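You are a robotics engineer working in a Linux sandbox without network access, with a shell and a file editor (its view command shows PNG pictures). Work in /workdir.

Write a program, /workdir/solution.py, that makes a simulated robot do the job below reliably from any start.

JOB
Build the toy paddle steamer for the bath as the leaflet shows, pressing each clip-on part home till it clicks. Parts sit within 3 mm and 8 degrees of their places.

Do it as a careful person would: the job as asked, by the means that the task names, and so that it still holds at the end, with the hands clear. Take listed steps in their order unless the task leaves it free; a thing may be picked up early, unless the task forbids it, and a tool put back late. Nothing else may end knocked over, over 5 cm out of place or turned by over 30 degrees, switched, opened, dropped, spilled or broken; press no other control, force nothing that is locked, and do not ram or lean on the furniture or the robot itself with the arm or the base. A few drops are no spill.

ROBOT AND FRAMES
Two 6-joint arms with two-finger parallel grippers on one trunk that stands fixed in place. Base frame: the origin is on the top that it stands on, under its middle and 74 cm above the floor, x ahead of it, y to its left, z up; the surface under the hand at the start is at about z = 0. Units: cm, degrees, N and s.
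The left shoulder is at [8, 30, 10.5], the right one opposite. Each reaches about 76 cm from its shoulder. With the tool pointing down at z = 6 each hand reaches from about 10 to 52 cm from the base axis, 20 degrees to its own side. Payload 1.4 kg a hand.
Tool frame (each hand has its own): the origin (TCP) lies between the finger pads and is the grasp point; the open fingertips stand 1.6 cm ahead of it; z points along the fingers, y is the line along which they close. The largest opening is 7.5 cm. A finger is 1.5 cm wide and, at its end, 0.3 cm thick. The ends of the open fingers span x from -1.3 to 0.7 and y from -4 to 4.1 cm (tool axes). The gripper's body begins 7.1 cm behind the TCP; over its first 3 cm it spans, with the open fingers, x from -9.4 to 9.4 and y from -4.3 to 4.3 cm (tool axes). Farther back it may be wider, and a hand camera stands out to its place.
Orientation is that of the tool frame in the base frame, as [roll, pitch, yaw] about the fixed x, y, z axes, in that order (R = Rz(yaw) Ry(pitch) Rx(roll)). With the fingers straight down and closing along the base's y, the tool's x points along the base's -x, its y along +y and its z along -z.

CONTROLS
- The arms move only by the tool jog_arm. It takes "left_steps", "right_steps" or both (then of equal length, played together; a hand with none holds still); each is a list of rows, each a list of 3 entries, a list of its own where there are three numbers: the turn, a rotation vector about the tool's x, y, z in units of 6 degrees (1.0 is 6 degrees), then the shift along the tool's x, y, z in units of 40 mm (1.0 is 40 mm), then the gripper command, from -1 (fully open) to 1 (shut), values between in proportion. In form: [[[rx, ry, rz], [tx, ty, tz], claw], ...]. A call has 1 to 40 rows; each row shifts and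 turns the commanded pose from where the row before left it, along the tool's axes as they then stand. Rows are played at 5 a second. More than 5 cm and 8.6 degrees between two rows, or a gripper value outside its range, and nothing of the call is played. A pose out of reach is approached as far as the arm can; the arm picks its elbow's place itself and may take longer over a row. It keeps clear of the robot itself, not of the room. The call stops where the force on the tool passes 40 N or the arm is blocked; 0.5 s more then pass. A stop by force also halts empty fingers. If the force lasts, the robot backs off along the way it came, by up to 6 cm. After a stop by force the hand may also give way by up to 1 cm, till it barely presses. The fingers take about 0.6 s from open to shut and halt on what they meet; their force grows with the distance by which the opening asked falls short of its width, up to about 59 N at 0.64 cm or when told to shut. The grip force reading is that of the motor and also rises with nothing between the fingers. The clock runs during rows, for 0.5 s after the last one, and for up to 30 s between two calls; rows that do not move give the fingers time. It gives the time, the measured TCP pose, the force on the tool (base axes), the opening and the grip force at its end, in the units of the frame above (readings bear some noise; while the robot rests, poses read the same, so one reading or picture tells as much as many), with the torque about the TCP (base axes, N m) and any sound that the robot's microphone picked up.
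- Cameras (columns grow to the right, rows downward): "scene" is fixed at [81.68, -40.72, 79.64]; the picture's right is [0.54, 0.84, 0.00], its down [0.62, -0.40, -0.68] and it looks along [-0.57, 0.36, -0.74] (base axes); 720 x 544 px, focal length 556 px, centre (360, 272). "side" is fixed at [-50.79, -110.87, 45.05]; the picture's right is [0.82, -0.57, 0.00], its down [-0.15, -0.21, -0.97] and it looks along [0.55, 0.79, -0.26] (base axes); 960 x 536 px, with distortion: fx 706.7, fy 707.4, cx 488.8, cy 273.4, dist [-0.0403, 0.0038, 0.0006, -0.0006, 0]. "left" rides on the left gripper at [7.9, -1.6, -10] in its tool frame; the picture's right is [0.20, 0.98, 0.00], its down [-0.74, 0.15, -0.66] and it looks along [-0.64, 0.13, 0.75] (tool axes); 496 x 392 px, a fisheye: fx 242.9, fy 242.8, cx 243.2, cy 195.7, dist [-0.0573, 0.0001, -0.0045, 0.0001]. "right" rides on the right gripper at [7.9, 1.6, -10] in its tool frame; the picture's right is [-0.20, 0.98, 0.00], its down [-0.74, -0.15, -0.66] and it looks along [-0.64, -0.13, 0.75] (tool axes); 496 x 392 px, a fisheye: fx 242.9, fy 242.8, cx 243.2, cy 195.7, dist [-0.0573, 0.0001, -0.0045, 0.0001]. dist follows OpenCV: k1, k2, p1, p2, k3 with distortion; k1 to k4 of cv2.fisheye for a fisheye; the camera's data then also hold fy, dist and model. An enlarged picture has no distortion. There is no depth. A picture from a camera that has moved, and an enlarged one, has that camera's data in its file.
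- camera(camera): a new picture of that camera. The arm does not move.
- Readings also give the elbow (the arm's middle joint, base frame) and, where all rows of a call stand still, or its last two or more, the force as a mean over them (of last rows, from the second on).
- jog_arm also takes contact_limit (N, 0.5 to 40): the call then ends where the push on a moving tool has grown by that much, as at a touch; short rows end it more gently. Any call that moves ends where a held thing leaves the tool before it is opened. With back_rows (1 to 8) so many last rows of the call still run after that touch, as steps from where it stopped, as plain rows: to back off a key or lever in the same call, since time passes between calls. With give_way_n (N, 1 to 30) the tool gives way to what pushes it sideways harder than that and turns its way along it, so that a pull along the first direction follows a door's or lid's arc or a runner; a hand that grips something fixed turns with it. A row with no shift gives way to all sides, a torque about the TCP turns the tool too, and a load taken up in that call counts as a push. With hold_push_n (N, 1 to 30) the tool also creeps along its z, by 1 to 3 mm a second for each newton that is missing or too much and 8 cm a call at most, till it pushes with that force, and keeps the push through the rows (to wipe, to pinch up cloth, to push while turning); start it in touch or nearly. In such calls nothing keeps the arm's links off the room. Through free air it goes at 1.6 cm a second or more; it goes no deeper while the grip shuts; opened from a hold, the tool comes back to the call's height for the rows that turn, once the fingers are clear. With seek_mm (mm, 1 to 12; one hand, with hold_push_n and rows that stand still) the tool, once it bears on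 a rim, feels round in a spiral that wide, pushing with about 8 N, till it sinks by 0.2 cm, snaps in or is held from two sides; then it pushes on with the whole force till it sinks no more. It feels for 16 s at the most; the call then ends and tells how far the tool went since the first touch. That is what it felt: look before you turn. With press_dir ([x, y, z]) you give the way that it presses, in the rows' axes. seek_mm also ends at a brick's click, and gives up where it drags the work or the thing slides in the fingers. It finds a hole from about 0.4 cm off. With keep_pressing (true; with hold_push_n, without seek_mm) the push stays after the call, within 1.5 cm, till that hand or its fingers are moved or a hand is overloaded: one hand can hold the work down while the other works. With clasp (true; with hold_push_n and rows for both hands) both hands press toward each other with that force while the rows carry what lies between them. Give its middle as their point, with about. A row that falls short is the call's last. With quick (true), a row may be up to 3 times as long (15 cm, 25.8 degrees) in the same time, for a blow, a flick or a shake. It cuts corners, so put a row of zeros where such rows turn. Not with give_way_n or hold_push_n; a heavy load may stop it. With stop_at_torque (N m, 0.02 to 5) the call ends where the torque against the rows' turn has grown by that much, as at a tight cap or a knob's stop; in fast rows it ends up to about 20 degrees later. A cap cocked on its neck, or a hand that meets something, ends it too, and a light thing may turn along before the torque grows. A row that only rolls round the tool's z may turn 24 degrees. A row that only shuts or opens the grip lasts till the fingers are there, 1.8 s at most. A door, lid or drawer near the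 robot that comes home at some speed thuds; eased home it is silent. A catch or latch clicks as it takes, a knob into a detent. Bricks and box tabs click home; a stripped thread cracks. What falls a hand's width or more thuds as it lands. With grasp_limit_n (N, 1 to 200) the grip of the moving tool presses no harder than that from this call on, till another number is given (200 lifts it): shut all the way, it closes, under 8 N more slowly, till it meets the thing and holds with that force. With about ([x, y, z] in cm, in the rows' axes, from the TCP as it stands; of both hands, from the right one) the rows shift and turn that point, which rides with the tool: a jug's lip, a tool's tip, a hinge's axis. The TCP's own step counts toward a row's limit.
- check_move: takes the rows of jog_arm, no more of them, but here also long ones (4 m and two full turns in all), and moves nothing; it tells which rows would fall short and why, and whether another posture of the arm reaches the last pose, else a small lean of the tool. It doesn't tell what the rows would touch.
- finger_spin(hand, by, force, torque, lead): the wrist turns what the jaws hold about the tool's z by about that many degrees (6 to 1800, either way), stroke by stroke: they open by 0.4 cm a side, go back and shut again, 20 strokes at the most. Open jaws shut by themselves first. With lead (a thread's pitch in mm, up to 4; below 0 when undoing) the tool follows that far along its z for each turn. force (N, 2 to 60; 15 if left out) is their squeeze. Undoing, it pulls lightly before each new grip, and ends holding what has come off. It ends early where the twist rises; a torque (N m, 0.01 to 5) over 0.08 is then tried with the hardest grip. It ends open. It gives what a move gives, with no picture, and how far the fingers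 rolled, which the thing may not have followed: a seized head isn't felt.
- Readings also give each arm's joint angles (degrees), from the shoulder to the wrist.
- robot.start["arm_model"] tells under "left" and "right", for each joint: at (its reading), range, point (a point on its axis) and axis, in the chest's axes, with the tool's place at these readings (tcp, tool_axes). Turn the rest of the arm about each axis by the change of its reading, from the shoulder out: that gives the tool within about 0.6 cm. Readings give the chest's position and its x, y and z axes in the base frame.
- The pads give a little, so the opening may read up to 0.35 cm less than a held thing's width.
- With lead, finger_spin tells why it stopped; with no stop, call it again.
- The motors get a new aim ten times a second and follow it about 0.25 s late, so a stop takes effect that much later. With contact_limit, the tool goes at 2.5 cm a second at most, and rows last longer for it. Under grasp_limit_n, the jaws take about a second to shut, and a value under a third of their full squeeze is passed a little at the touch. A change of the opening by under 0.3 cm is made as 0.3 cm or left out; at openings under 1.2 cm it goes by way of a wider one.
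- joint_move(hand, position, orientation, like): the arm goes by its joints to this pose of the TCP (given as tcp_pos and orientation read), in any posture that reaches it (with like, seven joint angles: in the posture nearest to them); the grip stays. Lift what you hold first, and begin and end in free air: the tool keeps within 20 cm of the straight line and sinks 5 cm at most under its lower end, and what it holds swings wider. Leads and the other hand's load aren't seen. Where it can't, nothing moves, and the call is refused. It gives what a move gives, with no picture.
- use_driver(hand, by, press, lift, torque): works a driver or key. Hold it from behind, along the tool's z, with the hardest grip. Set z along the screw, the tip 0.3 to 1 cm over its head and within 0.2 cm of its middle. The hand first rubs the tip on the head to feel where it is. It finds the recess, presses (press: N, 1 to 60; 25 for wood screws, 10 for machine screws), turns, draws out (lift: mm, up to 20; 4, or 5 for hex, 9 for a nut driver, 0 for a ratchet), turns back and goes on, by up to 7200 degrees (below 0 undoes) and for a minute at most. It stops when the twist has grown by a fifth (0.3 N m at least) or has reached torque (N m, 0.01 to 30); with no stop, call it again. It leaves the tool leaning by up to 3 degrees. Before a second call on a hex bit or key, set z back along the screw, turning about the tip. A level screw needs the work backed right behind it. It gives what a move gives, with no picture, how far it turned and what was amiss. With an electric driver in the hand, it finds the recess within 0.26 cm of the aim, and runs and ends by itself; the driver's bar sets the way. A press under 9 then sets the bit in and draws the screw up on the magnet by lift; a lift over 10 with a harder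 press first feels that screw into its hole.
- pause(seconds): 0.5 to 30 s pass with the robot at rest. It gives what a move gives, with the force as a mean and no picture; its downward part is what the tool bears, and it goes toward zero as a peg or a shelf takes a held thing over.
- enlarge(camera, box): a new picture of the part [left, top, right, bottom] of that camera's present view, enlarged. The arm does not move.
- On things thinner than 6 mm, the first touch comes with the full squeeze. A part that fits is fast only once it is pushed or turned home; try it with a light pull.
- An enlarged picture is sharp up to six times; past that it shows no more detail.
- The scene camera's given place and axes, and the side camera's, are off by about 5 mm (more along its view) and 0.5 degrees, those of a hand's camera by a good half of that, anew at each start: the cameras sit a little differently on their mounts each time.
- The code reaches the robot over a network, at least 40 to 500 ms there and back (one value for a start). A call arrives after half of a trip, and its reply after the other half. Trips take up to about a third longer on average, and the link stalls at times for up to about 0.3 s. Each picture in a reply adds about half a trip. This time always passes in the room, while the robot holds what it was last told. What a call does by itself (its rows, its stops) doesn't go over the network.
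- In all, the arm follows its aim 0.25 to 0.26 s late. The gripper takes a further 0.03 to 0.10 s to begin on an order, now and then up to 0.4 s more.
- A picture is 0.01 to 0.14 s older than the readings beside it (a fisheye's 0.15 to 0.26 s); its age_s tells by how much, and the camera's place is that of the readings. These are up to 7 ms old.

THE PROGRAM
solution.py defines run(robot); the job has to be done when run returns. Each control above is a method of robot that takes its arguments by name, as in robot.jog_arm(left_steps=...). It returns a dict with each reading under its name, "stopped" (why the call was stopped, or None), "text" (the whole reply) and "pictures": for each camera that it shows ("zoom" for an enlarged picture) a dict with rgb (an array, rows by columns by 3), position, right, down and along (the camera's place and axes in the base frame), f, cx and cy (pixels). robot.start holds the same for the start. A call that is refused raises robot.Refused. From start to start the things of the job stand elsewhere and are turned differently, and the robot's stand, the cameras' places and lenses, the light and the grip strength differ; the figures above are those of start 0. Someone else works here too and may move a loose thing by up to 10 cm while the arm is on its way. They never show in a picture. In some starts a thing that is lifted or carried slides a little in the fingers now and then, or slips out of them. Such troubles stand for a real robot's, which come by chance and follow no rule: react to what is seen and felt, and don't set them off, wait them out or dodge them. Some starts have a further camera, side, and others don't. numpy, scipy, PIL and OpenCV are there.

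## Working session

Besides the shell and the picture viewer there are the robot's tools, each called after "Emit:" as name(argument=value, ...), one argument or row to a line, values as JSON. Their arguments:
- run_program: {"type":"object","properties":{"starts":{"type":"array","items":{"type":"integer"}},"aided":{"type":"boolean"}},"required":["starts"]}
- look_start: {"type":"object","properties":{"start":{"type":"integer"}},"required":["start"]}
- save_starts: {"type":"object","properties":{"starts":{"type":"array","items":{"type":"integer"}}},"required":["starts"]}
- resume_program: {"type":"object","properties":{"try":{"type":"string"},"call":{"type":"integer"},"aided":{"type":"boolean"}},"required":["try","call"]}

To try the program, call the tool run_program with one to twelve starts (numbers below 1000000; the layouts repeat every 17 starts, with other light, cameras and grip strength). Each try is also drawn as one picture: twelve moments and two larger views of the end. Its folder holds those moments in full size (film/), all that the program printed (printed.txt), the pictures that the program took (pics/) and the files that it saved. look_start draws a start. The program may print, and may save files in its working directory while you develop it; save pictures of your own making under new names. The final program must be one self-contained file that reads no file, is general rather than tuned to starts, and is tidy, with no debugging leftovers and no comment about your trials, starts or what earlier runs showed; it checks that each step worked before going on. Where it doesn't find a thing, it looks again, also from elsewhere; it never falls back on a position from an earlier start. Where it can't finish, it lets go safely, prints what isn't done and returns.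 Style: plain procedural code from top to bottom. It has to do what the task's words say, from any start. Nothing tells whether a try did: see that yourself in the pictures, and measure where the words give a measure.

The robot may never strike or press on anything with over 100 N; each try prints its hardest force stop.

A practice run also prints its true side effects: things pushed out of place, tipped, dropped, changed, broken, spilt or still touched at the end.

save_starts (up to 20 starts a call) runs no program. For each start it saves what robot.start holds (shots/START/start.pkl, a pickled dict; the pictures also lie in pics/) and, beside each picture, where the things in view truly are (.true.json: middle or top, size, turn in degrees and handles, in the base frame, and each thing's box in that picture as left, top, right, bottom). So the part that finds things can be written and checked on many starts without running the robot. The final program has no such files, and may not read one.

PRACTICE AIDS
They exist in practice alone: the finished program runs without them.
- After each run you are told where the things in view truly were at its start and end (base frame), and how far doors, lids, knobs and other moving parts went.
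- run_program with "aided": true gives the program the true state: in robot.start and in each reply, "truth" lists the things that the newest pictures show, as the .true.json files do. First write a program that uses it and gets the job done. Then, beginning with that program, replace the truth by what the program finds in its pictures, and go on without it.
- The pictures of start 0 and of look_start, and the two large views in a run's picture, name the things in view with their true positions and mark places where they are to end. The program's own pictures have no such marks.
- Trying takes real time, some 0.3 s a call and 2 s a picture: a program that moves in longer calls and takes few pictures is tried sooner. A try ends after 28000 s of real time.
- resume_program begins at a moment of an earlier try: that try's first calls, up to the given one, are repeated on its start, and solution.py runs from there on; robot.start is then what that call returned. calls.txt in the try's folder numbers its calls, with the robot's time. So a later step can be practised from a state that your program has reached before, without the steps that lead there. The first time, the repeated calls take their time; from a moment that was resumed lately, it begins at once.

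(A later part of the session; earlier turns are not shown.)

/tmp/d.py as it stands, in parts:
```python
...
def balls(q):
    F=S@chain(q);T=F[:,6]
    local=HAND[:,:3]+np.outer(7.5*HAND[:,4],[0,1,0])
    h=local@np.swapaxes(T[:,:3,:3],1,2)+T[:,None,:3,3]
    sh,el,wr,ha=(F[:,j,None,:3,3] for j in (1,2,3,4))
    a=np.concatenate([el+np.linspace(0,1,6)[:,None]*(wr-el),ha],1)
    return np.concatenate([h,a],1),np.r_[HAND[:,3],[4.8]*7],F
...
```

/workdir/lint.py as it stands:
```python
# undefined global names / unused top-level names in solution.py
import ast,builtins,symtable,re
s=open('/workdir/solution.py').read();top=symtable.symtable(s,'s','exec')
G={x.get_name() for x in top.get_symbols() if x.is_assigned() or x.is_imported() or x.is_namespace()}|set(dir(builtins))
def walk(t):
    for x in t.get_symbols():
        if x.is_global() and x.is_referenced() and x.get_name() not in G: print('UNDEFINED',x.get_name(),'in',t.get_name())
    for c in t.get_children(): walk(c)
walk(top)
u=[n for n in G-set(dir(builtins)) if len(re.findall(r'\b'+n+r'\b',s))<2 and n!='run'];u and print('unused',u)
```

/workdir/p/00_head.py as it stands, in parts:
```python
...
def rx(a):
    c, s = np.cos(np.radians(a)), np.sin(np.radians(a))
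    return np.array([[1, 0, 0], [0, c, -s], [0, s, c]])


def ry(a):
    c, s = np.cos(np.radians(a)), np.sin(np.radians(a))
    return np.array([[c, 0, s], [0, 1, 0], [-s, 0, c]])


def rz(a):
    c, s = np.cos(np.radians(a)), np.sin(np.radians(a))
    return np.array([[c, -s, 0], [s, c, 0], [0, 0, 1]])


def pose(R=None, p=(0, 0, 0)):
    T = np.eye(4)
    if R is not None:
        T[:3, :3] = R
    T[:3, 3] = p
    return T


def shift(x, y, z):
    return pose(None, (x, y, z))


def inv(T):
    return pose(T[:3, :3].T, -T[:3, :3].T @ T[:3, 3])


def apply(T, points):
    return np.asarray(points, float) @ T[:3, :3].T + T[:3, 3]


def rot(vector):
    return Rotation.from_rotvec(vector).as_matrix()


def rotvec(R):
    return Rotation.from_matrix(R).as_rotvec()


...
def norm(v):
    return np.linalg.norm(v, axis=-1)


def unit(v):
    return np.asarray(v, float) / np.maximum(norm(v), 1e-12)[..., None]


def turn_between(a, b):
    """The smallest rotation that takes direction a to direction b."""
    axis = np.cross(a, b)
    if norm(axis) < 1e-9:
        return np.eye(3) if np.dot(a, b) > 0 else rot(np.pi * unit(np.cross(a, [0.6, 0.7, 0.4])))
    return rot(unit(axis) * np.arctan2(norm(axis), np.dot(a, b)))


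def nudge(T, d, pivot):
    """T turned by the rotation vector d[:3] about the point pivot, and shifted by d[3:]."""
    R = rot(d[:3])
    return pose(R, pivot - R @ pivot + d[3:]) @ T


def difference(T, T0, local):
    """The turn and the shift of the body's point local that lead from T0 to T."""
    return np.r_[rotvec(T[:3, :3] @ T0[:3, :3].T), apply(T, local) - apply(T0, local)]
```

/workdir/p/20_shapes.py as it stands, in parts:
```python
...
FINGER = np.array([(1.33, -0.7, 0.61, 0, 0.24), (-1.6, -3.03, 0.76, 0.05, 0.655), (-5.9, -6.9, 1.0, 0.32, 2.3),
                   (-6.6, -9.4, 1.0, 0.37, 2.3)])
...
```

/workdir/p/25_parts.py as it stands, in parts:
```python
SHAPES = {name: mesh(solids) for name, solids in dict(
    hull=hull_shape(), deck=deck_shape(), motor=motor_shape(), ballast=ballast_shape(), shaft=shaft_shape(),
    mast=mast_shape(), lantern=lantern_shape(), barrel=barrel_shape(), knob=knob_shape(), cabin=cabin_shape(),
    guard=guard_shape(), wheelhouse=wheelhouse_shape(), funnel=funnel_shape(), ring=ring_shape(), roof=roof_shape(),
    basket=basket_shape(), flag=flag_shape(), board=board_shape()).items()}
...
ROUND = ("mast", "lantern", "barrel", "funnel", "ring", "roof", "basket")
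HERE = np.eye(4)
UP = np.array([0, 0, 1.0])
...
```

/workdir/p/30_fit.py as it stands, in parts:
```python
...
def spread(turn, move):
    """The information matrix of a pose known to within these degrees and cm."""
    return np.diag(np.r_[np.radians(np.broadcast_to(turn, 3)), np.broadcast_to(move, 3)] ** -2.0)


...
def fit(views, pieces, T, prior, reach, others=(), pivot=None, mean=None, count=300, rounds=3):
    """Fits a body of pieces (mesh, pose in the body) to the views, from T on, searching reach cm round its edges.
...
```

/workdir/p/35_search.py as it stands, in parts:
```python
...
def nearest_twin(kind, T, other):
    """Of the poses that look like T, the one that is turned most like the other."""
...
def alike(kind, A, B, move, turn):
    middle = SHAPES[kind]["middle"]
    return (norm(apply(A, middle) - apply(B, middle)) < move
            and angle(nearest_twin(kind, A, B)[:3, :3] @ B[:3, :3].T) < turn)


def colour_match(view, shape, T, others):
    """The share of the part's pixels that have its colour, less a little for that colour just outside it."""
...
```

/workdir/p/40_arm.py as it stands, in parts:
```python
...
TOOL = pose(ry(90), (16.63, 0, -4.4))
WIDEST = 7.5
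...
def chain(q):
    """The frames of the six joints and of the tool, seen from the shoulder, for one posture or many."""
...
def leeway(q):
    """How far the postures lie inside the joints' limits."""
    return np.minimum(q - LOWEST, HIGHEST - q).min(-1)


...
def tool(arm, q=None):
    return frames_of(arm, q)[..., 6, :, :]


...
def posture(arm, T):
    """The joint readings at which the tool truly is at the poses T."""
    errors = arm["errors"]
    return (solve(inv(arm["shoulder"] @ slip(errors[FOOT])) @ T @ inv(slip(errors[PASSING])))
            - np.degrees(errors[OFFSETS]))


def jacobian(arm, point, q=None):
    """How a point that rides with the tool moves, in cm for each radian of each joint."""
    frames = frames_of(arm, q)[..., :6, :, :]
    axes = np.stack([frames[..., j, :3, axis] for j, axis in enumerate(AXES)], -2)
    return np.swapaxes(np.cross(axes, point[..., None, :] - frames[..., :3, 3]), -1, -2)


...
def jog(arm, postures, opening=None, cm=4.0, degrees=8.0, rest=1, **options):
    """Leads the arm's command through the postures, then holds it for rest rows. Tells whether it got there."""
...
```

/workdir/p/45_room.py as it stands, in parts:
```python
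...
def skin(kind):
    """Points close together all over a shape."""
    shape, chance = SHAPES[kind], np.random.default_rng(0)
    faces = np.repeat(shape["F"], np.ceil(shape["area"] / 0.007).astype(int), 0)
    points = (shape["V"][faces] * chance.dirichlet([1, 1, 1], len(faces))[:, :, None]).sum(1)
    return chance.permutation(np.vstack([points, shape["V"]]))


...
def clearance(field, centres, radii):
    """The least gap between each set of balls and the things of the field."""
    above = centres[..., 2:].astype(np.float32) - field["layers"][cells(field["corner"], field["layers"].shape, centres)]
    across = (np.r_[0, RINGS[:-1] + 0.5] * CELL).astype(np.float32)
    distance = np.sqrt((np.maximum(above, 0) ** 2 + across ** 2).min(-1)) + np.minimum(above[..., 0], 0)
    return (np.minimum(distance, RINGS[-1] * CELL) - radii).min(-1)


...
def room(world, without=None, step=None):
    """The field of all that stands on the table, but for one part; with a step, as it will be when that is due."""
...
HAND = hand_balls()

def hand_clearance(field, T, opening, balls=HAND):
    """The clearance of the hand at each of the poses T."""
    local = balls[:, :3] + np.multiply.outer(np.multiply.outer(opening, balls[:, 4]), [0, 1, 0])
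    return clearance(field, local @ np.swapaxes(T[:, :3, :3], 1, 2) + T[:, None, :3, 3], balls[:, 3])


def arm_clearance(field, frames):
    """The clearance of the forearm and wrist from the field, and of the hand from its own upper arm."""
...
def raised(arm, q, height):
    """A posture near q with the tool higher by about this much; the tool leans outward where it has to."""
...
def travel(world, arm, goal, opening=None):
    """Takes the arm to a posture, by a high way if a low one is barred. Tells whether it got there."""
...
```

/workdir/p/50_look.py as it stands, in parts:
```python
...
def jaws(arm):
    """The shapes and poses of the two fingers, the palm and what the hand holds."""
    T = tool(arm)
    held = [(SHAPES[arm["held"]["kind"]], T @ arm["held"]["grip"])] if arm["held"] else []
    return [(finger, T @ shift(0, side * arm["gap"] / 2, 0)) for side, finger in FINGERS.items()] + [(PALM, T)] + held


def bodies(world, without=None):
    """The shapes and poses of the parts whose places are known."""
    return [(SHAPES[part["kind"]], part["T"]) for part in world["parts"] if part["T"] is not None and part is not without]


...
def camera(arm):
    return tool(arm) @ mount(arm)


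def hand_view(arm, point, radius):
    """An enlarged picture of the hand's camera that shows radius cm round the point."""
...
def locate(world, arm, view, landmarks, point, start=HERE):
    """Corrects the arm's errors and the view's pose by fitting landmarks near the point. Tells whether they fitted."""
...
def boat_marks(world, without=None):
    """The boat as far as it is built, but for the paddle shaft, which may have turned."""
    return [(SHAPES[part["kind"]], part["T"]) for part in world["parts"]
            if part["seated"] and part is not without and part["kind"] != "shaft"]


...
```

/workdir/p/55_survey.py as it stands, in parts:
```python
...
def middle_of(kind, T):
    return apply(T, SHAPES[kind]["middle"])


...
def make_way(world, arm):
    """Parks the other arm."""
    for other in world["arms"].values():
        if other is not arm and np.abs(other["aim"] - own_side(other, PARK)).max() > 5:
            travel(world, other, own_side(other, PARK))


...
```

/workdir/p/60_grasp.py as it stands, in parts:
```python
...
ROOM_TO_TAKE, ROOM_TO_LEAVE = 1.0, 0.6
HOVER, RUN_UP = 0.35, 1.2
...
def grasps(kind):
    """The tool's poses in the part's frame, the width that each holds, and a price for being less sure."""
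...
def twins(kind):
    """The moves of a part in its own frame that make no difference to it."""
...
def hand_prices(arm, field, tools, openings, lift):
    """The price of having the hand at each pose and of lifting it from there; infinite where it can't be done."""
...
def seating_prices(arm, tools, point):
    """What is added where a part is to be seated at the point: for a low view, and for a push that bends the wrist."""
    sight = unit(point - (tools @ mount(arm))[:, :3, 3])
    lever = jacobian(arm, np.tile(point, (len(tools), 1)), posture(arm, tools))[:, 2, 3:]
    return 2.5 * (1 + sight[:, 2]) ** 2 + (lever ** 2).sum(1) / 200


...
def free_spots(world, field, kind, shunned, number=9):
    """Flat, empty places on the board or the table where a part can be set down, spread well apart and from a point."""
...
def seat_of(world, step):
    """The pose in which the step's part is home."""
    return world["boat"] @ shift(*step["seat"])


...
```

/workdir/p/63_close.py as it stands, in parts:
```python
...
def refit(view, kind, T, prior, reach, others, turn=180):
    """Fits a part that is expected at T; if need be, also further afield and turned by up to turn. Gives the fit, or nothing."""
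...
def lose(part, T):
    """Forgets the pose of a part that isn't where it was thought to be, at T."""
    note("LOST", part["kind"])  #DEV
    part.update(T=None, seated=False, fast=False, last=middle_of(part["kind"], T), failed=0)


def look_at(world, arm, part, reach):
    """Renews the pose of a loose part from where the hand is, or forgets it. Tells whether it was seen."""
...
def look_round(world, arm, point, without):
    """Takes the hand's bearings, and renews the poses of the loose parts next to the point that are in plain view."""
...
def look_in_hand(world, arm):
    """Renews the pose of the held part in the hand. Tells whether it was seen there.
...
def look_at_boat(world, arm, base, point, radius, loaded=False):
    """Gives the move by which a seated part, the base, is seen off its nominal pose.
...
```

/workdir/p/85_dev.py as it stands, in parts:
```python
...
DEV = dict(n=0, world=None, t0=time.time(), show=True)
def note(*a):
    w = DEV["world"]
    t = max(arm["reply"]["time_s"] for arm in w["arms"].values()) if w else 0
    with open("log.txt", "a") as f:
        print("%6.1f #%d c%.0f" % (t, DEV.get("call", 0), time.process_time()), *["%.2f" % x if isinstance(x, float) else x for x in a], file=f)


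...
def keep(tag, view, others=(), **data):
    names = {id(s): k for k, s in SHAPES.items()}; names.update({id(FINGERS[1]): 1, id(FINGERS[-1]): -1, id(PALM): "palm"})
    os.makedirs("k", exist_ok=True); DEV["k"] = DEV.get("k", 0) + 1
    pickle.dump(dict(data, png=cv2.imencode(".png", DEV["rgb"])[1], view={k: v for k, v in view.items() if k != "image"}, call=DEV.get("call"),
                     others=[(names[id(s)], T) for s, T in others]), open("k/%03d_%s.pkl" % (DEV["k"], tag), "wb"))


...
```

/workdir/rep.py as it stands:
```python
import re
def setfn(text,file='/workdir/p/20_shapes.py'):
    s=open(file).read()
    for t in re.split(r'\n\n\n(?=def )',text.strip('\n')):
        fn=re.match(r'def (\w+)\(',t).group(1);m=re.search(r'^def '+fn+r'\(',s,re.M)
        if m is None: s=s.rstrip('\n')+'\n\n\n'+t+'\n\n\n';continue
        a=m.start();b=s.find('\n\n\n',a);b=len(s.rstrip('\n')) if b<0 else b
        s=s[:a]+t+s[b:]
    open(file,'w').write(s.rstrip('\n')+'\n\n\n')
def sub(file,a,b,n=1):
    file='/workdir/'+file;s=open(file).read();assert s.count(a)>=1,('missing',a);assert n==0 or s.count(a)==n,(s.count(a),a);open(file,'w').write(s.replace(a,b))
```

```bash
cd /workdir && cat > p/65_hold.py <<'EOF'
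# ---------------------------------------------------------------- taking a part and setting it down

# The joints' stiffness in N cm for each radian, and turns that take up the play of those that a descent leaves alone.
STIFFNESS = np.array([28000, 28000, 25000, 930, 930, 930])
PLAY = np.array([0.7, 0, 0, 0, -1.3, 1.3])


def come_down(arm, goal, opening=None):
    """Brings the tool down onto a pose nearby with the play of each joint taken up the same way every time."""
    q = posture(arm, goal) + arm["lag"]
    high = raised(arm, q, RUN_UP)
    if jog(arm, [high + PLAY, high + PLAY, high, *np.linspace(high, q, 5)[1:]], opening, cm=1.5, degrees=4):
        arm["lag"] += np.clip(arm["aim"] - arm["q"] - arm["lag"], -3, 3) * (0.6 if arm["lag"].any() else 1)


def bear(arm, goal, point=None, push=None, cm=0.3):
    """Commands the tool to a pose, and beyond it so far that it pushes on a point with this force."""
    q = posture(arm, goal)
    give = 0 if push is None else np.degrees(jacobian(arm, point, q).T @ push / STIFFNESS)
    return jog(arm, [q + arm["lag"] + give], cm=cm, degrees=5 * cm, rest=0)


def feel_down(arm, goal, lowest, step=0.3):
    """Lowers the tool toward a pose, to this height above it at most. Tells whether it came to bear on something."""
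    free, height = [min(arm["force"][2], 3), 1], tool(arm)[2, 3] - goal[2, 3]
    while height > lowest + 0.02:
        height = max(height - step, lowest)
        arrived = bear(arm, shift(0, 0, height) @ goal)
        off = tool(arm)[:3, 3] - goal[:3, 3]
        note("      down %.2f" % height, off, arm["force"])  #DEV
        if not arrived or arm["force"][2] > np.mean(free) + 3 or off[2] > height + 0.45:
            return True
        free.append(arm["force"][2])
    return False


def rise_by(arm, height):
    """Lifts the tool straight up."""
    steps = int(np.ceil(height / 1.5))
    return jog(arm, [raised(arm, arm["aim"], height * (k + 1) / steps) for k in range(steps)], cm=1.5, rest=0)


def clear_height(kind, T, hand):
    """How far the hand has to rise from its pose till the fingertips are above the part."""
    return np.clip(apply(T, SHAPES[kind]["V"])[:, 2].max() - apply(hand, HAND[:8, :3])[:, 2].min(), 0.6, 5) + 0.4


def roomy(field, hand, width, least):
    """An opening that leaves room round a part of this width: generous, unless the fingers would then touch something."""
    openings = np.minimum(width + np.linspace(2.2, least, 5), WIDEST)
    gaps = hand_clearance(field, np.array([hand] * 5), openings)
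    return openings[np.argmax(np.minimum(gaps, 0.5) + 0.25 * (openings - width))]


def distrust(move):
    """Makes the grasps like this move's dearer."""
    part, G = move["part"], grasps(move["part"]["kind"])[0]
    like = np.exp(((G[:, :3, :3] * move["grasp"][:3, :3]).sum((1, 2)) - 3) / 0.1)
    part["failed"] = part["failed"] + np.outer([2 if arm is move["arm"] else 1 for arm in move["arms"]], like)


def reach_for(world, move):
    """Brings the open fingers round a part, guided by the camera. Gives the part's pose, or nothing if that fails."""
    part, arm, width = move["part"], move["arm"], move["width"]
    kind, planned, goal = part["kind"], part["T"], move["start"] @ move["grasp"]
    over = clear_height(kind, planned, goal)
    make_way(world, arm)
    if not travel(world, arm, raised(arm, posture(arm, goal), over + 2.0), width + 2.5):
        return distrust(move)
    arm["lag"] = np.zeros(6)
    look_round(world, arm, middle_of(kind, planned), part)
    field = room(world, part)
    for k in range(5):
        seen = look_at(world, arm, part, 0.3 if k else 0.8)
        if part["T"] is None or not alike(kind, part["T"], planned, 1.0, 10):
            return None
        goal = nearest_twin(kind, part["T"], move["start"]) @ move["grasp"]
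        opening = roomy(field, goal, width, ROOM_TO_TAKE)
        gap = hand_clearance(field, goal[None], np.array([opening]))[0]
        above = tool(arm, raised(arm, posture(arm, goal), over))
        off = norm(difference(tool(arm), above, np.zeros(3))[3:5])
        note("   off", difference(tool(arm), above, np.zeros(3))[3:], "gap %.2f" % gap, "spare %.1f" % (opening - width), seen)  #DEV
        if k and off < 0.1 + 0.08 * (opening - width) + 0.15 * max(k - 2, 0) and gap > -0.2:
            break
        if k == 4 or gap < -0.2 or leeway(posture(arm, goal)) < -0.5:
            return distrust(move)
        come_down(arm, above, opening)
    if over > 1.2:
        jog(arm, [raised(arm, posture(arm, goal), h) + arm["lag"] for h in np.linspace(over, 0.8, 4)[1:]], cm=0.6, rest=0)
    if feel_down(arm, goal, 0, 0.45) and tool(arm)[2, 3] > goal[2, 3] + 0.55:
        note("BLOCKED on the way down")  #DEV
        rise_by(arm, over + 1)
        look_at(world, arm, part, 0.8)
        return distrust(move)
    if tool(arm)[2, 3] > goal[2, 3] + 0.1 and arm["force"][2] < 4:
        bear(arm, shift(0, 0, goal[2, 3] - tool(arm)[2, 3]) @ goal)
    note("at grasp", difference(tool(arm), goal, np.zeros(3))[3:], arm["force"])  #DEV
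    return goal @ inv(move["grasp"])


def take(world, move):
    """Picks a part up as planned. Tells whether it is in the hand; if not, its pose is renewed or forgotten."""
    part, arm, width, bite = move["part"], move["arm"], move["width"], move["grasp"]
    T = reach_for(world, move)
    if T is None:
        return False
    grip = inv(tool(arm)) @ T
    jog(arm, [], width - 0.25, rest=2)
    jog(arm, [], 0, rest=2)
    note("closed", "gap %.2f width %.2f" % (arm["gap"], width), arm["reply"][arm["hand"] + "_gripper_force"], arm["force"])  #DEV
    point, line = apply(grip, bite[:3, 3]), grip[:3, :3] @ bite[:3, 1]
    grip = nudge(grip, np.r_[rotvec(turn_between(line, [0, np.sign(line[1]), 0])), 0, -point[1], 0], point)
    part.update(T=None, grip=grip, taken=middle_of(part["kind"], grip), width=width)
    part["bite"] = bite  #DEV
    arm["held"] = part
    if abs(arm["gap"] - width) < 0.5:
        rise_by(arm, 2.5)
        if still_held(world, arm):
            note("grip off plan", np.degrees(difference(part["grip"], inv(bite), SHAPES[part["kind"]]["middle"])[:3]), difference(part["grip"], inv(bite), SHAPES[part["kind"]]["middle"])[3:])  #DEV
            return True
    else:
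        let_go(world, arm)
        look_at(world, arm, part, 0.8)
    distrust(move)
    return False


def dropped(arm):
    """Tells whether the fingers have closed on nothing; the part that they held is then forgotten."""
    part = arm["held"]
    if part and arm["gap"] < 0.4 * part["width"] - 0.05:
        note("DROPPED", part["kind"])  #DEV
        arm["held"] = None
        lose(part, tool(arm) @ part.pop("grip"))
    return arm["held"] is None


def still_held(world, arm):
    """Tells whether the part is in the hand, and renews its pose there."""
    if not dropped(arm):
        look_in_hand(world, arm)
    return arm["held"] is not None


def let_go(world, arm):
    """Opens the fingers and lifts them off the part."""
    part, field = arm["held"], room(world)
    part["T"], arm["held"] = tool(arm) @ part.pop("grip"), None
    jog(arm, [], roomy(field, tool(arm), max(part["width"], arm["gap"]), ROOM_TO_LEAVE), rest=3)
    rise_by(arm, clear_height(part["kind"], part["T"], tool(arm)) + 0.8)


def holding(arm, end, height=0):
    """The tool's pose at which the held part is this high above the pose end."""
    return shift(0, 0, height) @ end @ inv(arm["held"]["grip"])


def held_off(arm, end):
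    """The turn and the shift by which the held part lies off the pose end."""
    return difference(tool(arm) @ arm["held"]["grip"], end, np.zeros(3))


def suited(world, move, end):
    """The twin of the pose end that suits the grip as it really is, and whether the hand has room there."""
    arm, step, kind = move["arm"], move["step"], move["part"]["kind"]
    ends = end @ twins(kind)
    if kind in ROUND or kind == "shaft":
        spins = [pose(rot(np.radians(a) * np.eye(3)[1 if kind == "shaft" else 2])) for a in range(-14, 15, 2)]
        ends = (ends[:, None] @ np.array(spins)).reshape(-1, 4, 4)
    tools, field = ends @ inv(arm["held"]["grip"]), room(world)
    turn = np.sqrt(np.maximum(3 - (tools[:, :3, :3] * (end @ move["grasp"])[:3, :3]).sum((1, 2)), 0))
    gap = np.minimum(hand_clearance(field, tools, np.full(len(ends), move["width"] + ROOM_TO_LEAVE)), 0.3)
    above = shift(0, 0, step["entry"] + HOVER if step else 1) @ tools
    free = np.minimum(leeway(posture(arm, tools)), leeway(posture(arm, above)))
    k = np.argmin(turn - 3 * gap - 0.15 * np.minimum(free, 3) + 9 * ((gap < -0.15) | (free < -0.5)))
    note("   suited turn %.2f gap %.2f free %.1f" % (turn[k], gap[k], free[k]))  #DEV
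    return ends[k], gap[k] > -0.15 and free[k] > -0.5


def set_down(world, move, end, anyhow=False):
    """Sets the held part down on the table or board, at the pose end. Tells whether the hand is empty."""
    arm, part = move["arm"], move["part"]
    if not travel(world, arm, raised(arm, posture(arm, holding(arm, end)), 2.8)):
        return dropped(arm)
    look_round(world, arm, end[:3, 3], part)
    if not still_held(world, arm):
        return True
    end, fits = suited(world, dict(move, step=None), end)
    if anyhow and not fits:
        end = move["start"] @ move["grasp"] @ part["grip"]
    elif not fits:
        return False
    arm["lag"] = np.zeros(6)
    come_down(arm, holding(arm, end, 1.0))
    if feel_down(arm, holding(arm, end), -1.2, 0.25):
        bear(arm, shift(0, 0, -0.1) @ tool(arm))
    if not dropped(arm):
        let_go(world, arm)
        look_at(world, arm, part, 0.5)
    return True


def put_back(world, move):
    """Sets the held part down on a free spot in a pose that the hand can give it, or else where it was taken."""
    arm, part, field = move["arm"], move["part"], room(world)
    kind = part["kind"]
    distrust(move)
    if dropped(arm):
        return
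    ends = np.array([move["start"]] + [pose(rz(a), spot) @ rest @ twin for spot in free_spots(world, field, kind, None)
                                       for rest in rests(kind) for a in range(0, 360, 30) for twin in twins(kind)])
    prices = hand_prices(arm, field, ends @ inv(part["grip"]), np.full(len(ends), move["width"] + ROOM_TO_LEAVE), 2)
    note("PUT BACK", kind, prices.min())  #DEV
    prices[0] += 9
    for k in np.argsort(prices)[:3]:
        if prices[k] < np.inf and set_down(world, dict(move, grasp=inv(part["grip"])), ends[k]):
            return
    if not set_down(world, move, move["start"] @ move["grasp"] @ part["grip"], True):
        let_go(world, arm)
EOF
cat > p/70_seat.py <<'EOF'
# ---------------------------------------------------------------- putting a part on the boat

# The parts that clip on: the height of their tops, and the opening of the fingertips that press on them.
CLIPS = dict(mast=(9.19, 0), lantern=(3.9, 0), knob=(2.8, 0), cabin=(2.98, 0), guard=(2.98, 0), wheelhouse=(2.99, 0),
             funnel=(4.6, 1.45), roof=(1.5, 0), basket=(1.5, 1.75), flag=(2.0, 0))
TIP = np.array([-0.05, 0, FINGER[0, 0]])
WRIST_TORQUE = 300


def base_of(world, step):
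    """The seated part that takes the step's part."""
    seat = seat_of(world, step)[:3, 3]
    return min((part for part in world["parts"] if part["seated"] and part["kind"] == step["onto"]),
               key=lambda part: norm(part["T"][:3, 3] - seat))


def seek(arm):
    """Lets the tool feel round for the hole on whose rim it bears."""
    down = (inv(chain(arm["q"])[6]) @ chain(posture(arm, shift(0, 0, -0.3) @ tool(arm)))[6])[:3, 3]
    before = tool(arm)  #DEV
    jog(arm, [], rest=3, hold_push_n=9, seek_mm=4, press_dir=unit(down).tolist())
    note("   SEEK", (tool(arm) - before)[:3, 3], arm["force"], "tool z", tool(arm)[:3, 2])  #DEV
    arm.update(aim=arm["q"] + arm["lag"], adrift=True)


def next_aim(misses):
    """The offset from a seat that is likeliest to go in, after these offsets didn't."""
    grid = np.stack(np.meshgrid(*[np.linspace(-0.5, 0.5, 41)] * 2), -1).reshape(-1, 2)
    odds = np.exp(-0.5 * (norm(grid) / 0.17) ** 2)
    for miss in misses:
        odds *= 1 - 0.6 * np.exp(-0.5 * (norm(grid - miss) / 0.1) ** 2)
    return grid[odds.argmax()]


def line_up(world, arm, step, end, aim):
    """Hovers the held part over the pose end, offset by aim. Gives the pose under it, or nothing if it can't get there."""
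    kind, entry, seen = step["kind"], step["entry"], shift(*aim) @ end
    point, reach = end[:3, 3] + entry * UP, 0 if kind in ROUND else 0.5 * SHAPES[kind]["radius"]
    for k in range(7):
        come_down(arm, holding(arm, seen, entry + HOVER + 0.4 * (not arm["lag"].any())))
        if dropped(arm):
            return None
        seen = shift(*aim) @ look_at_boat(world, arm, base_of(world, step), point, max(8, SHAPES[kind]["radius"] + 4)) @ end
        off = held_off(arm, seen)
        note("   align", np.degrees(off[:3]), off[3:] - (entry + HOVER) * UP, arm["force"], arm["lag"])  #DEV
        if norm(off[3:5]) + reach * abs(off[2]) < 0.07 + 0.015 * k and off[5] > entry - 0.1:
            break
    return seen if norm(off[3:5]) < 0.5 else None


def press(world, arm, goal, point, forces, snaps):
    """Pushes on a point of the boat ever harder and then rocks a little, till there is a snap. Tells if there was one.

    The push aims inside the keel's edge, so that it doesn't heel the boat over.
    """
    x, y, z = apply(inv(world["boat"]), point)
    way = unit(apply(world["boat"], [x, np.clip(y, -3.3, 3.3), 0]) - point)
    rocking = [(forces[-1], 0.15 * rz(a)[0]) for a in (0, 180, 90, 270)] if forces[-1] > 12 else []
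    for force, aside in [(force, np.zeros(3)) for force in forces] + rocking:
        if world["snap"] > snaps or not bear(arm, shift(*aside) @ goal, point, force * way):
            break
        note("      press", force, (tool(arm) - goal)[:3, 3], arm["force"])  #DEV
    return world["snap"] > snaps


def press_held(world, arm, end, snaps):
    """Presses the held part down on its seat, as hard as it needs and the wrist allows. Tells whether it snapped."""
    kind, point = arm["held"]["kind"], end[:3, 3]
    most = min(22 if kind in CLIPS else 10, WRIST_TORQUE / norm(jacobian(arm, point)[2, 3:]))
    forces = np.linspace(most, 6, int(most / 4 + 0.5))[::-1]
    return press(world, arm, holding(arm, end), point, forces, snaps)


def fit_on(world, move, end):
    """Feeds the held part onto its pin or into its socket, presses it down and lets go. Tells whether it went on.

    A part that is to be taken again is let go just above its seat, lest it clip on.
    """
    arm, part, step = move["arm"], move["part"], move["step"]
    entry, base, radius = step["entry"], base_of(world, step), max(8, SHAPES[part["kind"]]["radius"] + 4)
    lowest, within = -0.8 if move["last"] else 0.4, max(0.55 * entry, entry - 0.35)
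    if not travel(world, arm, raised(arm, posture(arm, holding(arm, end)), entry + HOVER + RUN_UP + 0.5)):
        return False
    look_at_boat(world, arm, base, end[:3, 3], 20)
    arm["lag"], bias, misses, snaps = np.zeros(6), np.zeros(3), [], world["snap"]
    while len(misses) < 5 and still_held(world, arm):
        end, fits = suited(world, move, end)
        aim = bias + np.r_[next_aim([miss - bias[:2] for miss in misses]), 0]
        seen = line_up(world, arm, step, end, aim) if fits else None
        if seen is None:
            return False
        if entry < 1.5 or not feel_down(arm, holding(arm, seen), entry - 0.9):
            feel_down(arm, holding(arm, seen), lowest, 0.3 + 0.1 * (entry > 1.5))
        for again in (False, True):
            if not still_held(world, arm):
                return False
            off = held_off(arm, look_at_boat(world, arm, base, end[:3, 3], radius, True) @ end)
            note("   touch", np.degrees(off[:3]), off[3:], "entry", entry, "aim", aim, arm["force"])  #DEV
            if again or not misses or not move["last"] or off[5] - bias[2] < within:
                break
            seek(arm)
            seen[:2, 3] += held_off(arm, seen)[3:5]
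        if world["snap"] > snaps or off[5] - bias[2] < within:
            if move["last"]:
                seen[2, 3] = end[2, 3] + min(off[5], 0.3)
                part["fast"] = press_held(world, arm, seen, snaps)
                if dropped(arm):
                    return False
                off = held_off(arm, look_at_boat(world, arm, base, end[:3, 3], radius, True) @ end)
                note("   pressed", np.degrees(off[:3]), off[3:], part["fast"])  #DEV
                seen[2, 3] = end[2, 3] + min(off[5], 0.1 if part["fast"] else 9)
                bear(arm, holding(arm, seen))
            if part["fast"] or off[5] - bias[2] < 0.4 or not move["last"]:
                let_go(world, arm)
                part["T"] = end
                return True
        elif abs(off[5] - entry) < 0.4:
            sight = end[:3, 3] + entry * UP - camera(arm)[:3, 3]
            bias += 0.6 * ((off[5] - entry) * sight / min(sight[2], -0.6 * norm(sight)) - bias)
        misses.append(off[3:5])
        note("MISS", part["kind"], len(misses), "bias", bias)  #DEV
        bear(arm, holding(arm, seen, entry + HOVER + 0.5), cm=0.6)
    return False


def is_on(world, arm, part, seat):
    """Tells whether the part is seen on its seat; if not, its pose is renewed or forgotten."""
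    kind, shape, others = part["kind"], SHAPES[part["kind"]], jaws(arm) + bodies(world, part)
    point = middle_of(kind, seat)
    sure = locate(world, arm, hand_view(arm, point, max(9, shape["radius"] + 4)), boat_marks(world, part), point)
    view = hand_view(arm, point, shape["radius"] + 1.5)
    keep("on_" + kind, view, others, kind=kind, expected=seat, tool=tool(arm))  #DEV
    free = refit(view, kind, seat, spread(4, 0.3), 0.4, others)
    near = max((fit([view], [(shape, HERE)], T, spread((1, 1, 15), (0.02, 0.02, 0.1)), 0.2, others, np.zeros(3), seat, 500)
                for T in [seat] + ([free["T"]] if free else [])), key=lambda r: r["support"])
    off = difference(nearest_twin(kind, near["T"], seat), seat, np.zeros(3))
    colour = colour_match(view, shape, near["T"], others)[0]
    note("IS ON?", kind, "%.2f free %.2f colour %.2f" % (near["support"], free["support"] if free else 0, colour), np.degrees(off[:3]), off[3:], sure, part["fast"])  #DEV
    plain = near["support"] > free["support"] - 0.12 if free else near["support"] + colour > 0.8
    if part["fast"] or plain and norm(off[3:] / (0.3, 0.3, 0.4)) < (1 if sure else 1.5) and np.degrees(norm(off[:3])) < 7:
        return True
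    if free:
        part.update(T=free["T"], seated=False)
    else:
        lose(part, seat)
    return False


def carry(world, move):
    """Makes one planned move of a part, which is marked as seated if that brought it home."""
    part, arm = move["part"], move["arm"]
    part["moves"] += 1
    if not take(world, move):
        return
    end, fits = suited(world, move, move["end"])
    if fits and not move["step"]:
        set_down(world, move, end)
    elif fits and fit_on(world, move, end):
        part["seated"] = is_on(world, arm, part, part["T"]) and move["last"]
    if arm["held"]:
        put_back(world, move)
    if part["T"] is not None and not alike(part["kind"], part["T"], move["start"], 2, 20):
        part["failed"] = 0


def pressing_poses(world, part, point, opening):
    """A few good poses of either hand for pressing on a point of a part with the fingertips, the best first."""
    field, options = room(world, part), []
    for arm in world["arms"].values():
        outward = np.degrees(np.arctan2(*(point - arm["shoulder"][:3, 3])[1::-1]))
        turns = [rz(outward) @ ry(90 - lean) @ rz(sway) @ rx(roll) @ TOOL[:3, :3]
                 for lean in range(0, 45, 4) for sway in (-10, 0, 10) for roll in range(-105, 106, 15)]
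        tools = np.array([pose(R, point - R @ TIP) for R in turns])
        prices = (hand_prices(arm, field, tools, np.full(len(tools), opening), 2) + 2 * seating_prices(arm, tools, point)
                  + (3 + 20 * opening) * tools[:, 2, 1] ** 2)
        options += [(prices[k] + 0.1 * n, arm, tools[k]) for n, k in enumerate(np.argsort(prices)[:12:6])]
    return [option[1:] for option in sorted(options, key=lambda option: option[0]) if option[0] < np.inf]


def press_home(world, part):
    """Presses on a seated part with the fingertips, in one way and then in another, till it snaps or is off its seat."""
    top, opening = CLIPS[part["kind"]]
    point = apply(part["T"], [1.2 * (part["kind"] == "cabin"), 0, top])
    for arm, goal in pressing_poses(world, part, point, opening)[:2]:
        note("press plan", part["kind"], arm["hand"], "tool z", goal[:3, 2], posture(arm, goal))  #DEV
        make_way(world, arm)
        if not travel(world, arm, raised(arm, posture(arm, goal), 2.5), opening):
            continue
        arm["lag"], snaps = np.zeros(6), world["snap"]
        seen = look_at_boat(world, arm, part, point, 20)
        for k in range(5):
            come_down(arm, shift(0, 0, 0.7) @ seen @ goal)
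            seen = look_at_boat(world, arm, part, point, 8)
            off = norm((tool(arm) - seen @ goal)[:2, 3])
            note("   align", (tool(arm) - seen @ goal)[:3, 3])  #DEV
            if off < 0.1 + 0.02 * k:
                break
        if off < 0.3:
            goal = shift(*apply(seen, point) - point) @ goal
            feel_down(arm, goal, -0.7)
            goal[2, 3] = tool(arm)[2, 3]
            part["fast"] = press(world, arm, goal, apply(goal, TIP), (10, 14, 18, 22, 26, 30, 33), snaps)
            bear(arm, shift(0, 0, 0.3) @ goal, cm=0.5)
        rise_by(arm, 2.5)
        if not is_on(world, arm, part, part["T"]) or part["fast"]:
            return
EOF
cat build.py | head -40
```

```text
import sys,glob,re
# build.py dev [main file] | final
dev=sys.argv[1]=='dev';out=''
files=[f for f in sorted(glob.glob('/workdir/p/[0-8]*.py')) if dev or 'dev' not in f]+[sys.argv[2] if len(sys.argv)>2 else '/workdir/p/90_run.py']
for f in files:
    s=open(f).read().rstrip('\n')+'\n\n\n'
    if not dev: s=''.join(l for l in s.splitlines(True) if '#DEV' not in l)
    out+=s
import os
if dev: out+='RESUME = %r\n'%(eval(os.environ.get('RES','None')),)
if dev: out+='''_run = run


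def run(robot):
    import traceback
    try:
        _run(Spy(robot))
    except Exception:
        note(traceback.format_exc());print("CRASH", traceback.format_exc().splitlines()[-1])
'''
out=out.rstrip('\n')+'\n';compile(out,'solution.py','exec');open('/workdir/solution.py','w').write(out);print(len(out.splitlines()),'lines')
exec(open('/workdir/lint.py').read())
```

```bash
cd /workdir && sed -i 's/rss(/mem(/g' m1.py && python m1.py; sed -n 66,134p p/35_search.py
```

```text
libs ['78760', '78760']
dev ['89452', '89328']
w ['91072', '91072']
ground ['304488', '152608']
room ['304488', '168136']
motor ['304488', '197676']
deck ['304488', '197684']
knob ['304488', '169892']
funnel ['426060', '192948']
ring ['426060', '169892']


def templates(kind):
    """The part's edges and colours as seen from all round: (axes, pixels, edge angles, colours, weights) each."""
    if kind not in TEMPLATES:
        shape, TEMPLATES[kind] = SHAPES[kind], []
        k = np.arange(160) + 0.5
        z, a = 1 - k / 80, k * 2.39996
        directions = np.c_[np.sqrt(1 - z * z) * np.cos(a), np.sqrt(1 - z * z) * np.sin(a), z]
        if kind in ROUND:
            directions = np.array([ry(a)[:, 2] for a in range(5, 180, 10)])
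        elif kind == "shaft":
            directions = np.array([rx(a)[:, 2] for a in range(-85, 5, 10)])
        for direction in directions:
            axes, far = looking(direction), 40.0
            view = dict(T=pose(axes, shape["middle"] - far * direction), f=4 * TEMPLATE_RADIUS * far / shape["radius"],
                        c=np.array([200.0, 200.0]), size=np.array([401, 401]))
            edges = edge_points(view, [(shape, HERE)], (), 120)
            groups = [(edges["uv"], np.angle(edges["across"] @ [1, 1j]), np.where(edges["border"], 1, 0.4), 48, 0.6)]
            for (uv, colour), count, weight in ((body_points(view, [(shape, HERE)], (), 120), 24, 0.3),
                                                (beyond(edges, 10), 16, -0.15)):
                groups.append((uv, colour, np.ones(len(uv)), count, weight))
            chosen = []
            for uv, what, worth, count, weight in groups:
                pick = np.linspace(0, len(uv) - 1, count).astype(int)
                chosen.append(((uv[pick] - 200) / 4 @ [1, 1j], what[pick], weight * worth[pick] / worth[pick].sum()))
            at, what, weight = zip(*chosen)
            TEMPLATES[kind].append((axes, np.concatenate(at), what[0], np.concatenate(what[1:]), np.concatenate(weight)))
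    return TEMPLATES[kind]


def guesses(view, kind, point, radius, allowed, number):
    """The poses within radius of the point that match the picture best, coarsely."""
    shape = SHAPES[kind]
    scale = TEMPLATE_RADIUS / shape["radius"]
    reach = int(np.ceil(radius * scale / 2)) * 2
    half = reach + TEMPLATE_RADIUS + 6
    small = aimed(view, point, scale, half)
    gx, gy = edge_field(small["image"])
    maps = [cv2.GaussianBlur(cv2.dilate(np.maximum(gx * np.cos(a) + gy * np.sin(a), 0), np.ones((2, 2))), (0, 0), 0.8)
            for a in np.arange(12) * np.pi / 6]
    colours = np.unique(shape["C"])
    maps = np.array(maps + [likeness(small["image"], COLOURS[c]) for c in colours], np.float32)
    side = 2 * half + 1
    grid = np.stack(np.meshgrid(*[np.arange(-reach, reach + 1, 2)] * 2), -1).reshape(-1, 2)
    grid = grid[norm(grid) <= reach + 1]
    offsets, found = (grid[:, 1] + half) * side + grid[:, 0] + half, []
    spins = np.arange(0, 360, 12)
    turns = np.array([small["T"][:3, :3] @ rz(a) for a in spins])
    for axes, at, angles, colour, weight in templates(kind):
        R = turns @ axes.T
        use = np.flatnonzero(allowed(R))
        if len(use):
            a = np.radians(spins[use])[:, None]
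            xy = at * np.exp(1j * a)
            channel = np.c_[np.round((angles + a) * 12 / np.pi).astype(int) % 12,
                            np.tile(12 + np.searchsorted(colours, colour), (len(use), 1))]
            index = (channel * side + np.round(xy.imag).astype(int)) * side + np.round(xy.real).astype(int)
            score = weight.astype(np.float32) @ maps.ravel()[index[:, :, None] + offsets]
            found += zip(score.max(1), R[use], grid[score.argmax(1)])
    chosen = []
    for score, R, uv in sorted(found, key=lambda f: -f[0])[:40 * number]:
        middle = apply(small["T"], rays(small, uv + half) * norm(point - small["T"][:3, 3]))
        T = pose(R, middle - R @ shape["middle"])
        if len(chosen) < number and not any(alike(kind, T, other, 0.3 * shape["radius"], 22) for other in chosen):
            chosen.append(T)
    return chosen
```

```bash
cd /workdir && python - <<'EOF'
from rep import *
sub('p/45_room.py','''    """Points close together all over a shape."""''','''    """Points close together all over a shape, but for the board's great flat faces."""''')
sub('p/45_room.py','np.ceil(shape["area"] / 0.007).astype(int), 0)','np.ceil(shape["area"] * (shape["area"] < 300) / 0.007).astype(int), 0)')
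setfn('''def hand_clearance(field, T, opening, balls=HAND):
    """The clearance of the hand at each of the poses T."""
    if len(T) > 1000:
        return np.r_[hand_clearance(field, T[:1000], opening[:1000], balls), hand_clearance(field, T[1000:], opening[1000:], balls)]
    local = balls[:, :3] + np.multiply.outer(np.multiply.outer(opening, balls[:, 4]), [0, 1, 0])
    return clearance(field, local @ np.swapaxes(T[:, :3, :3], 1, 2) + T[:, None, :3, 3], balls[:, 3])
''','p/45_room.py')
sub('p/45_room.py','''    if len(T) > 1000:
        return np.r_[hand_clearance(field, T[:1000], opening[:1000], balls), hand_clearance(field, T[1000:], opening[1000:], balls)]
''','''    if len(T) > 1000:
        halves = zip(np.array_split(T, 2), np.array_split(np.broadcast_to(opening, len(T)), 2))
        return np.concatenate([hand_clearance(field, *half, balls) for half in halves])
''')
EOF
python m1.py && python build.py dev
```

```text
libs ['78708', '78708']
dev ['89472', '89472']
w ['91216', '91216']
ground ['133400', '110904']
room ['147972', '147972']
motor ['168604', '149572']
deck ['168604', '167012']
knob ['190924', '142072']
funnel ['190924', '171500']
ring ['190924', '171500']
2591 lines
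```

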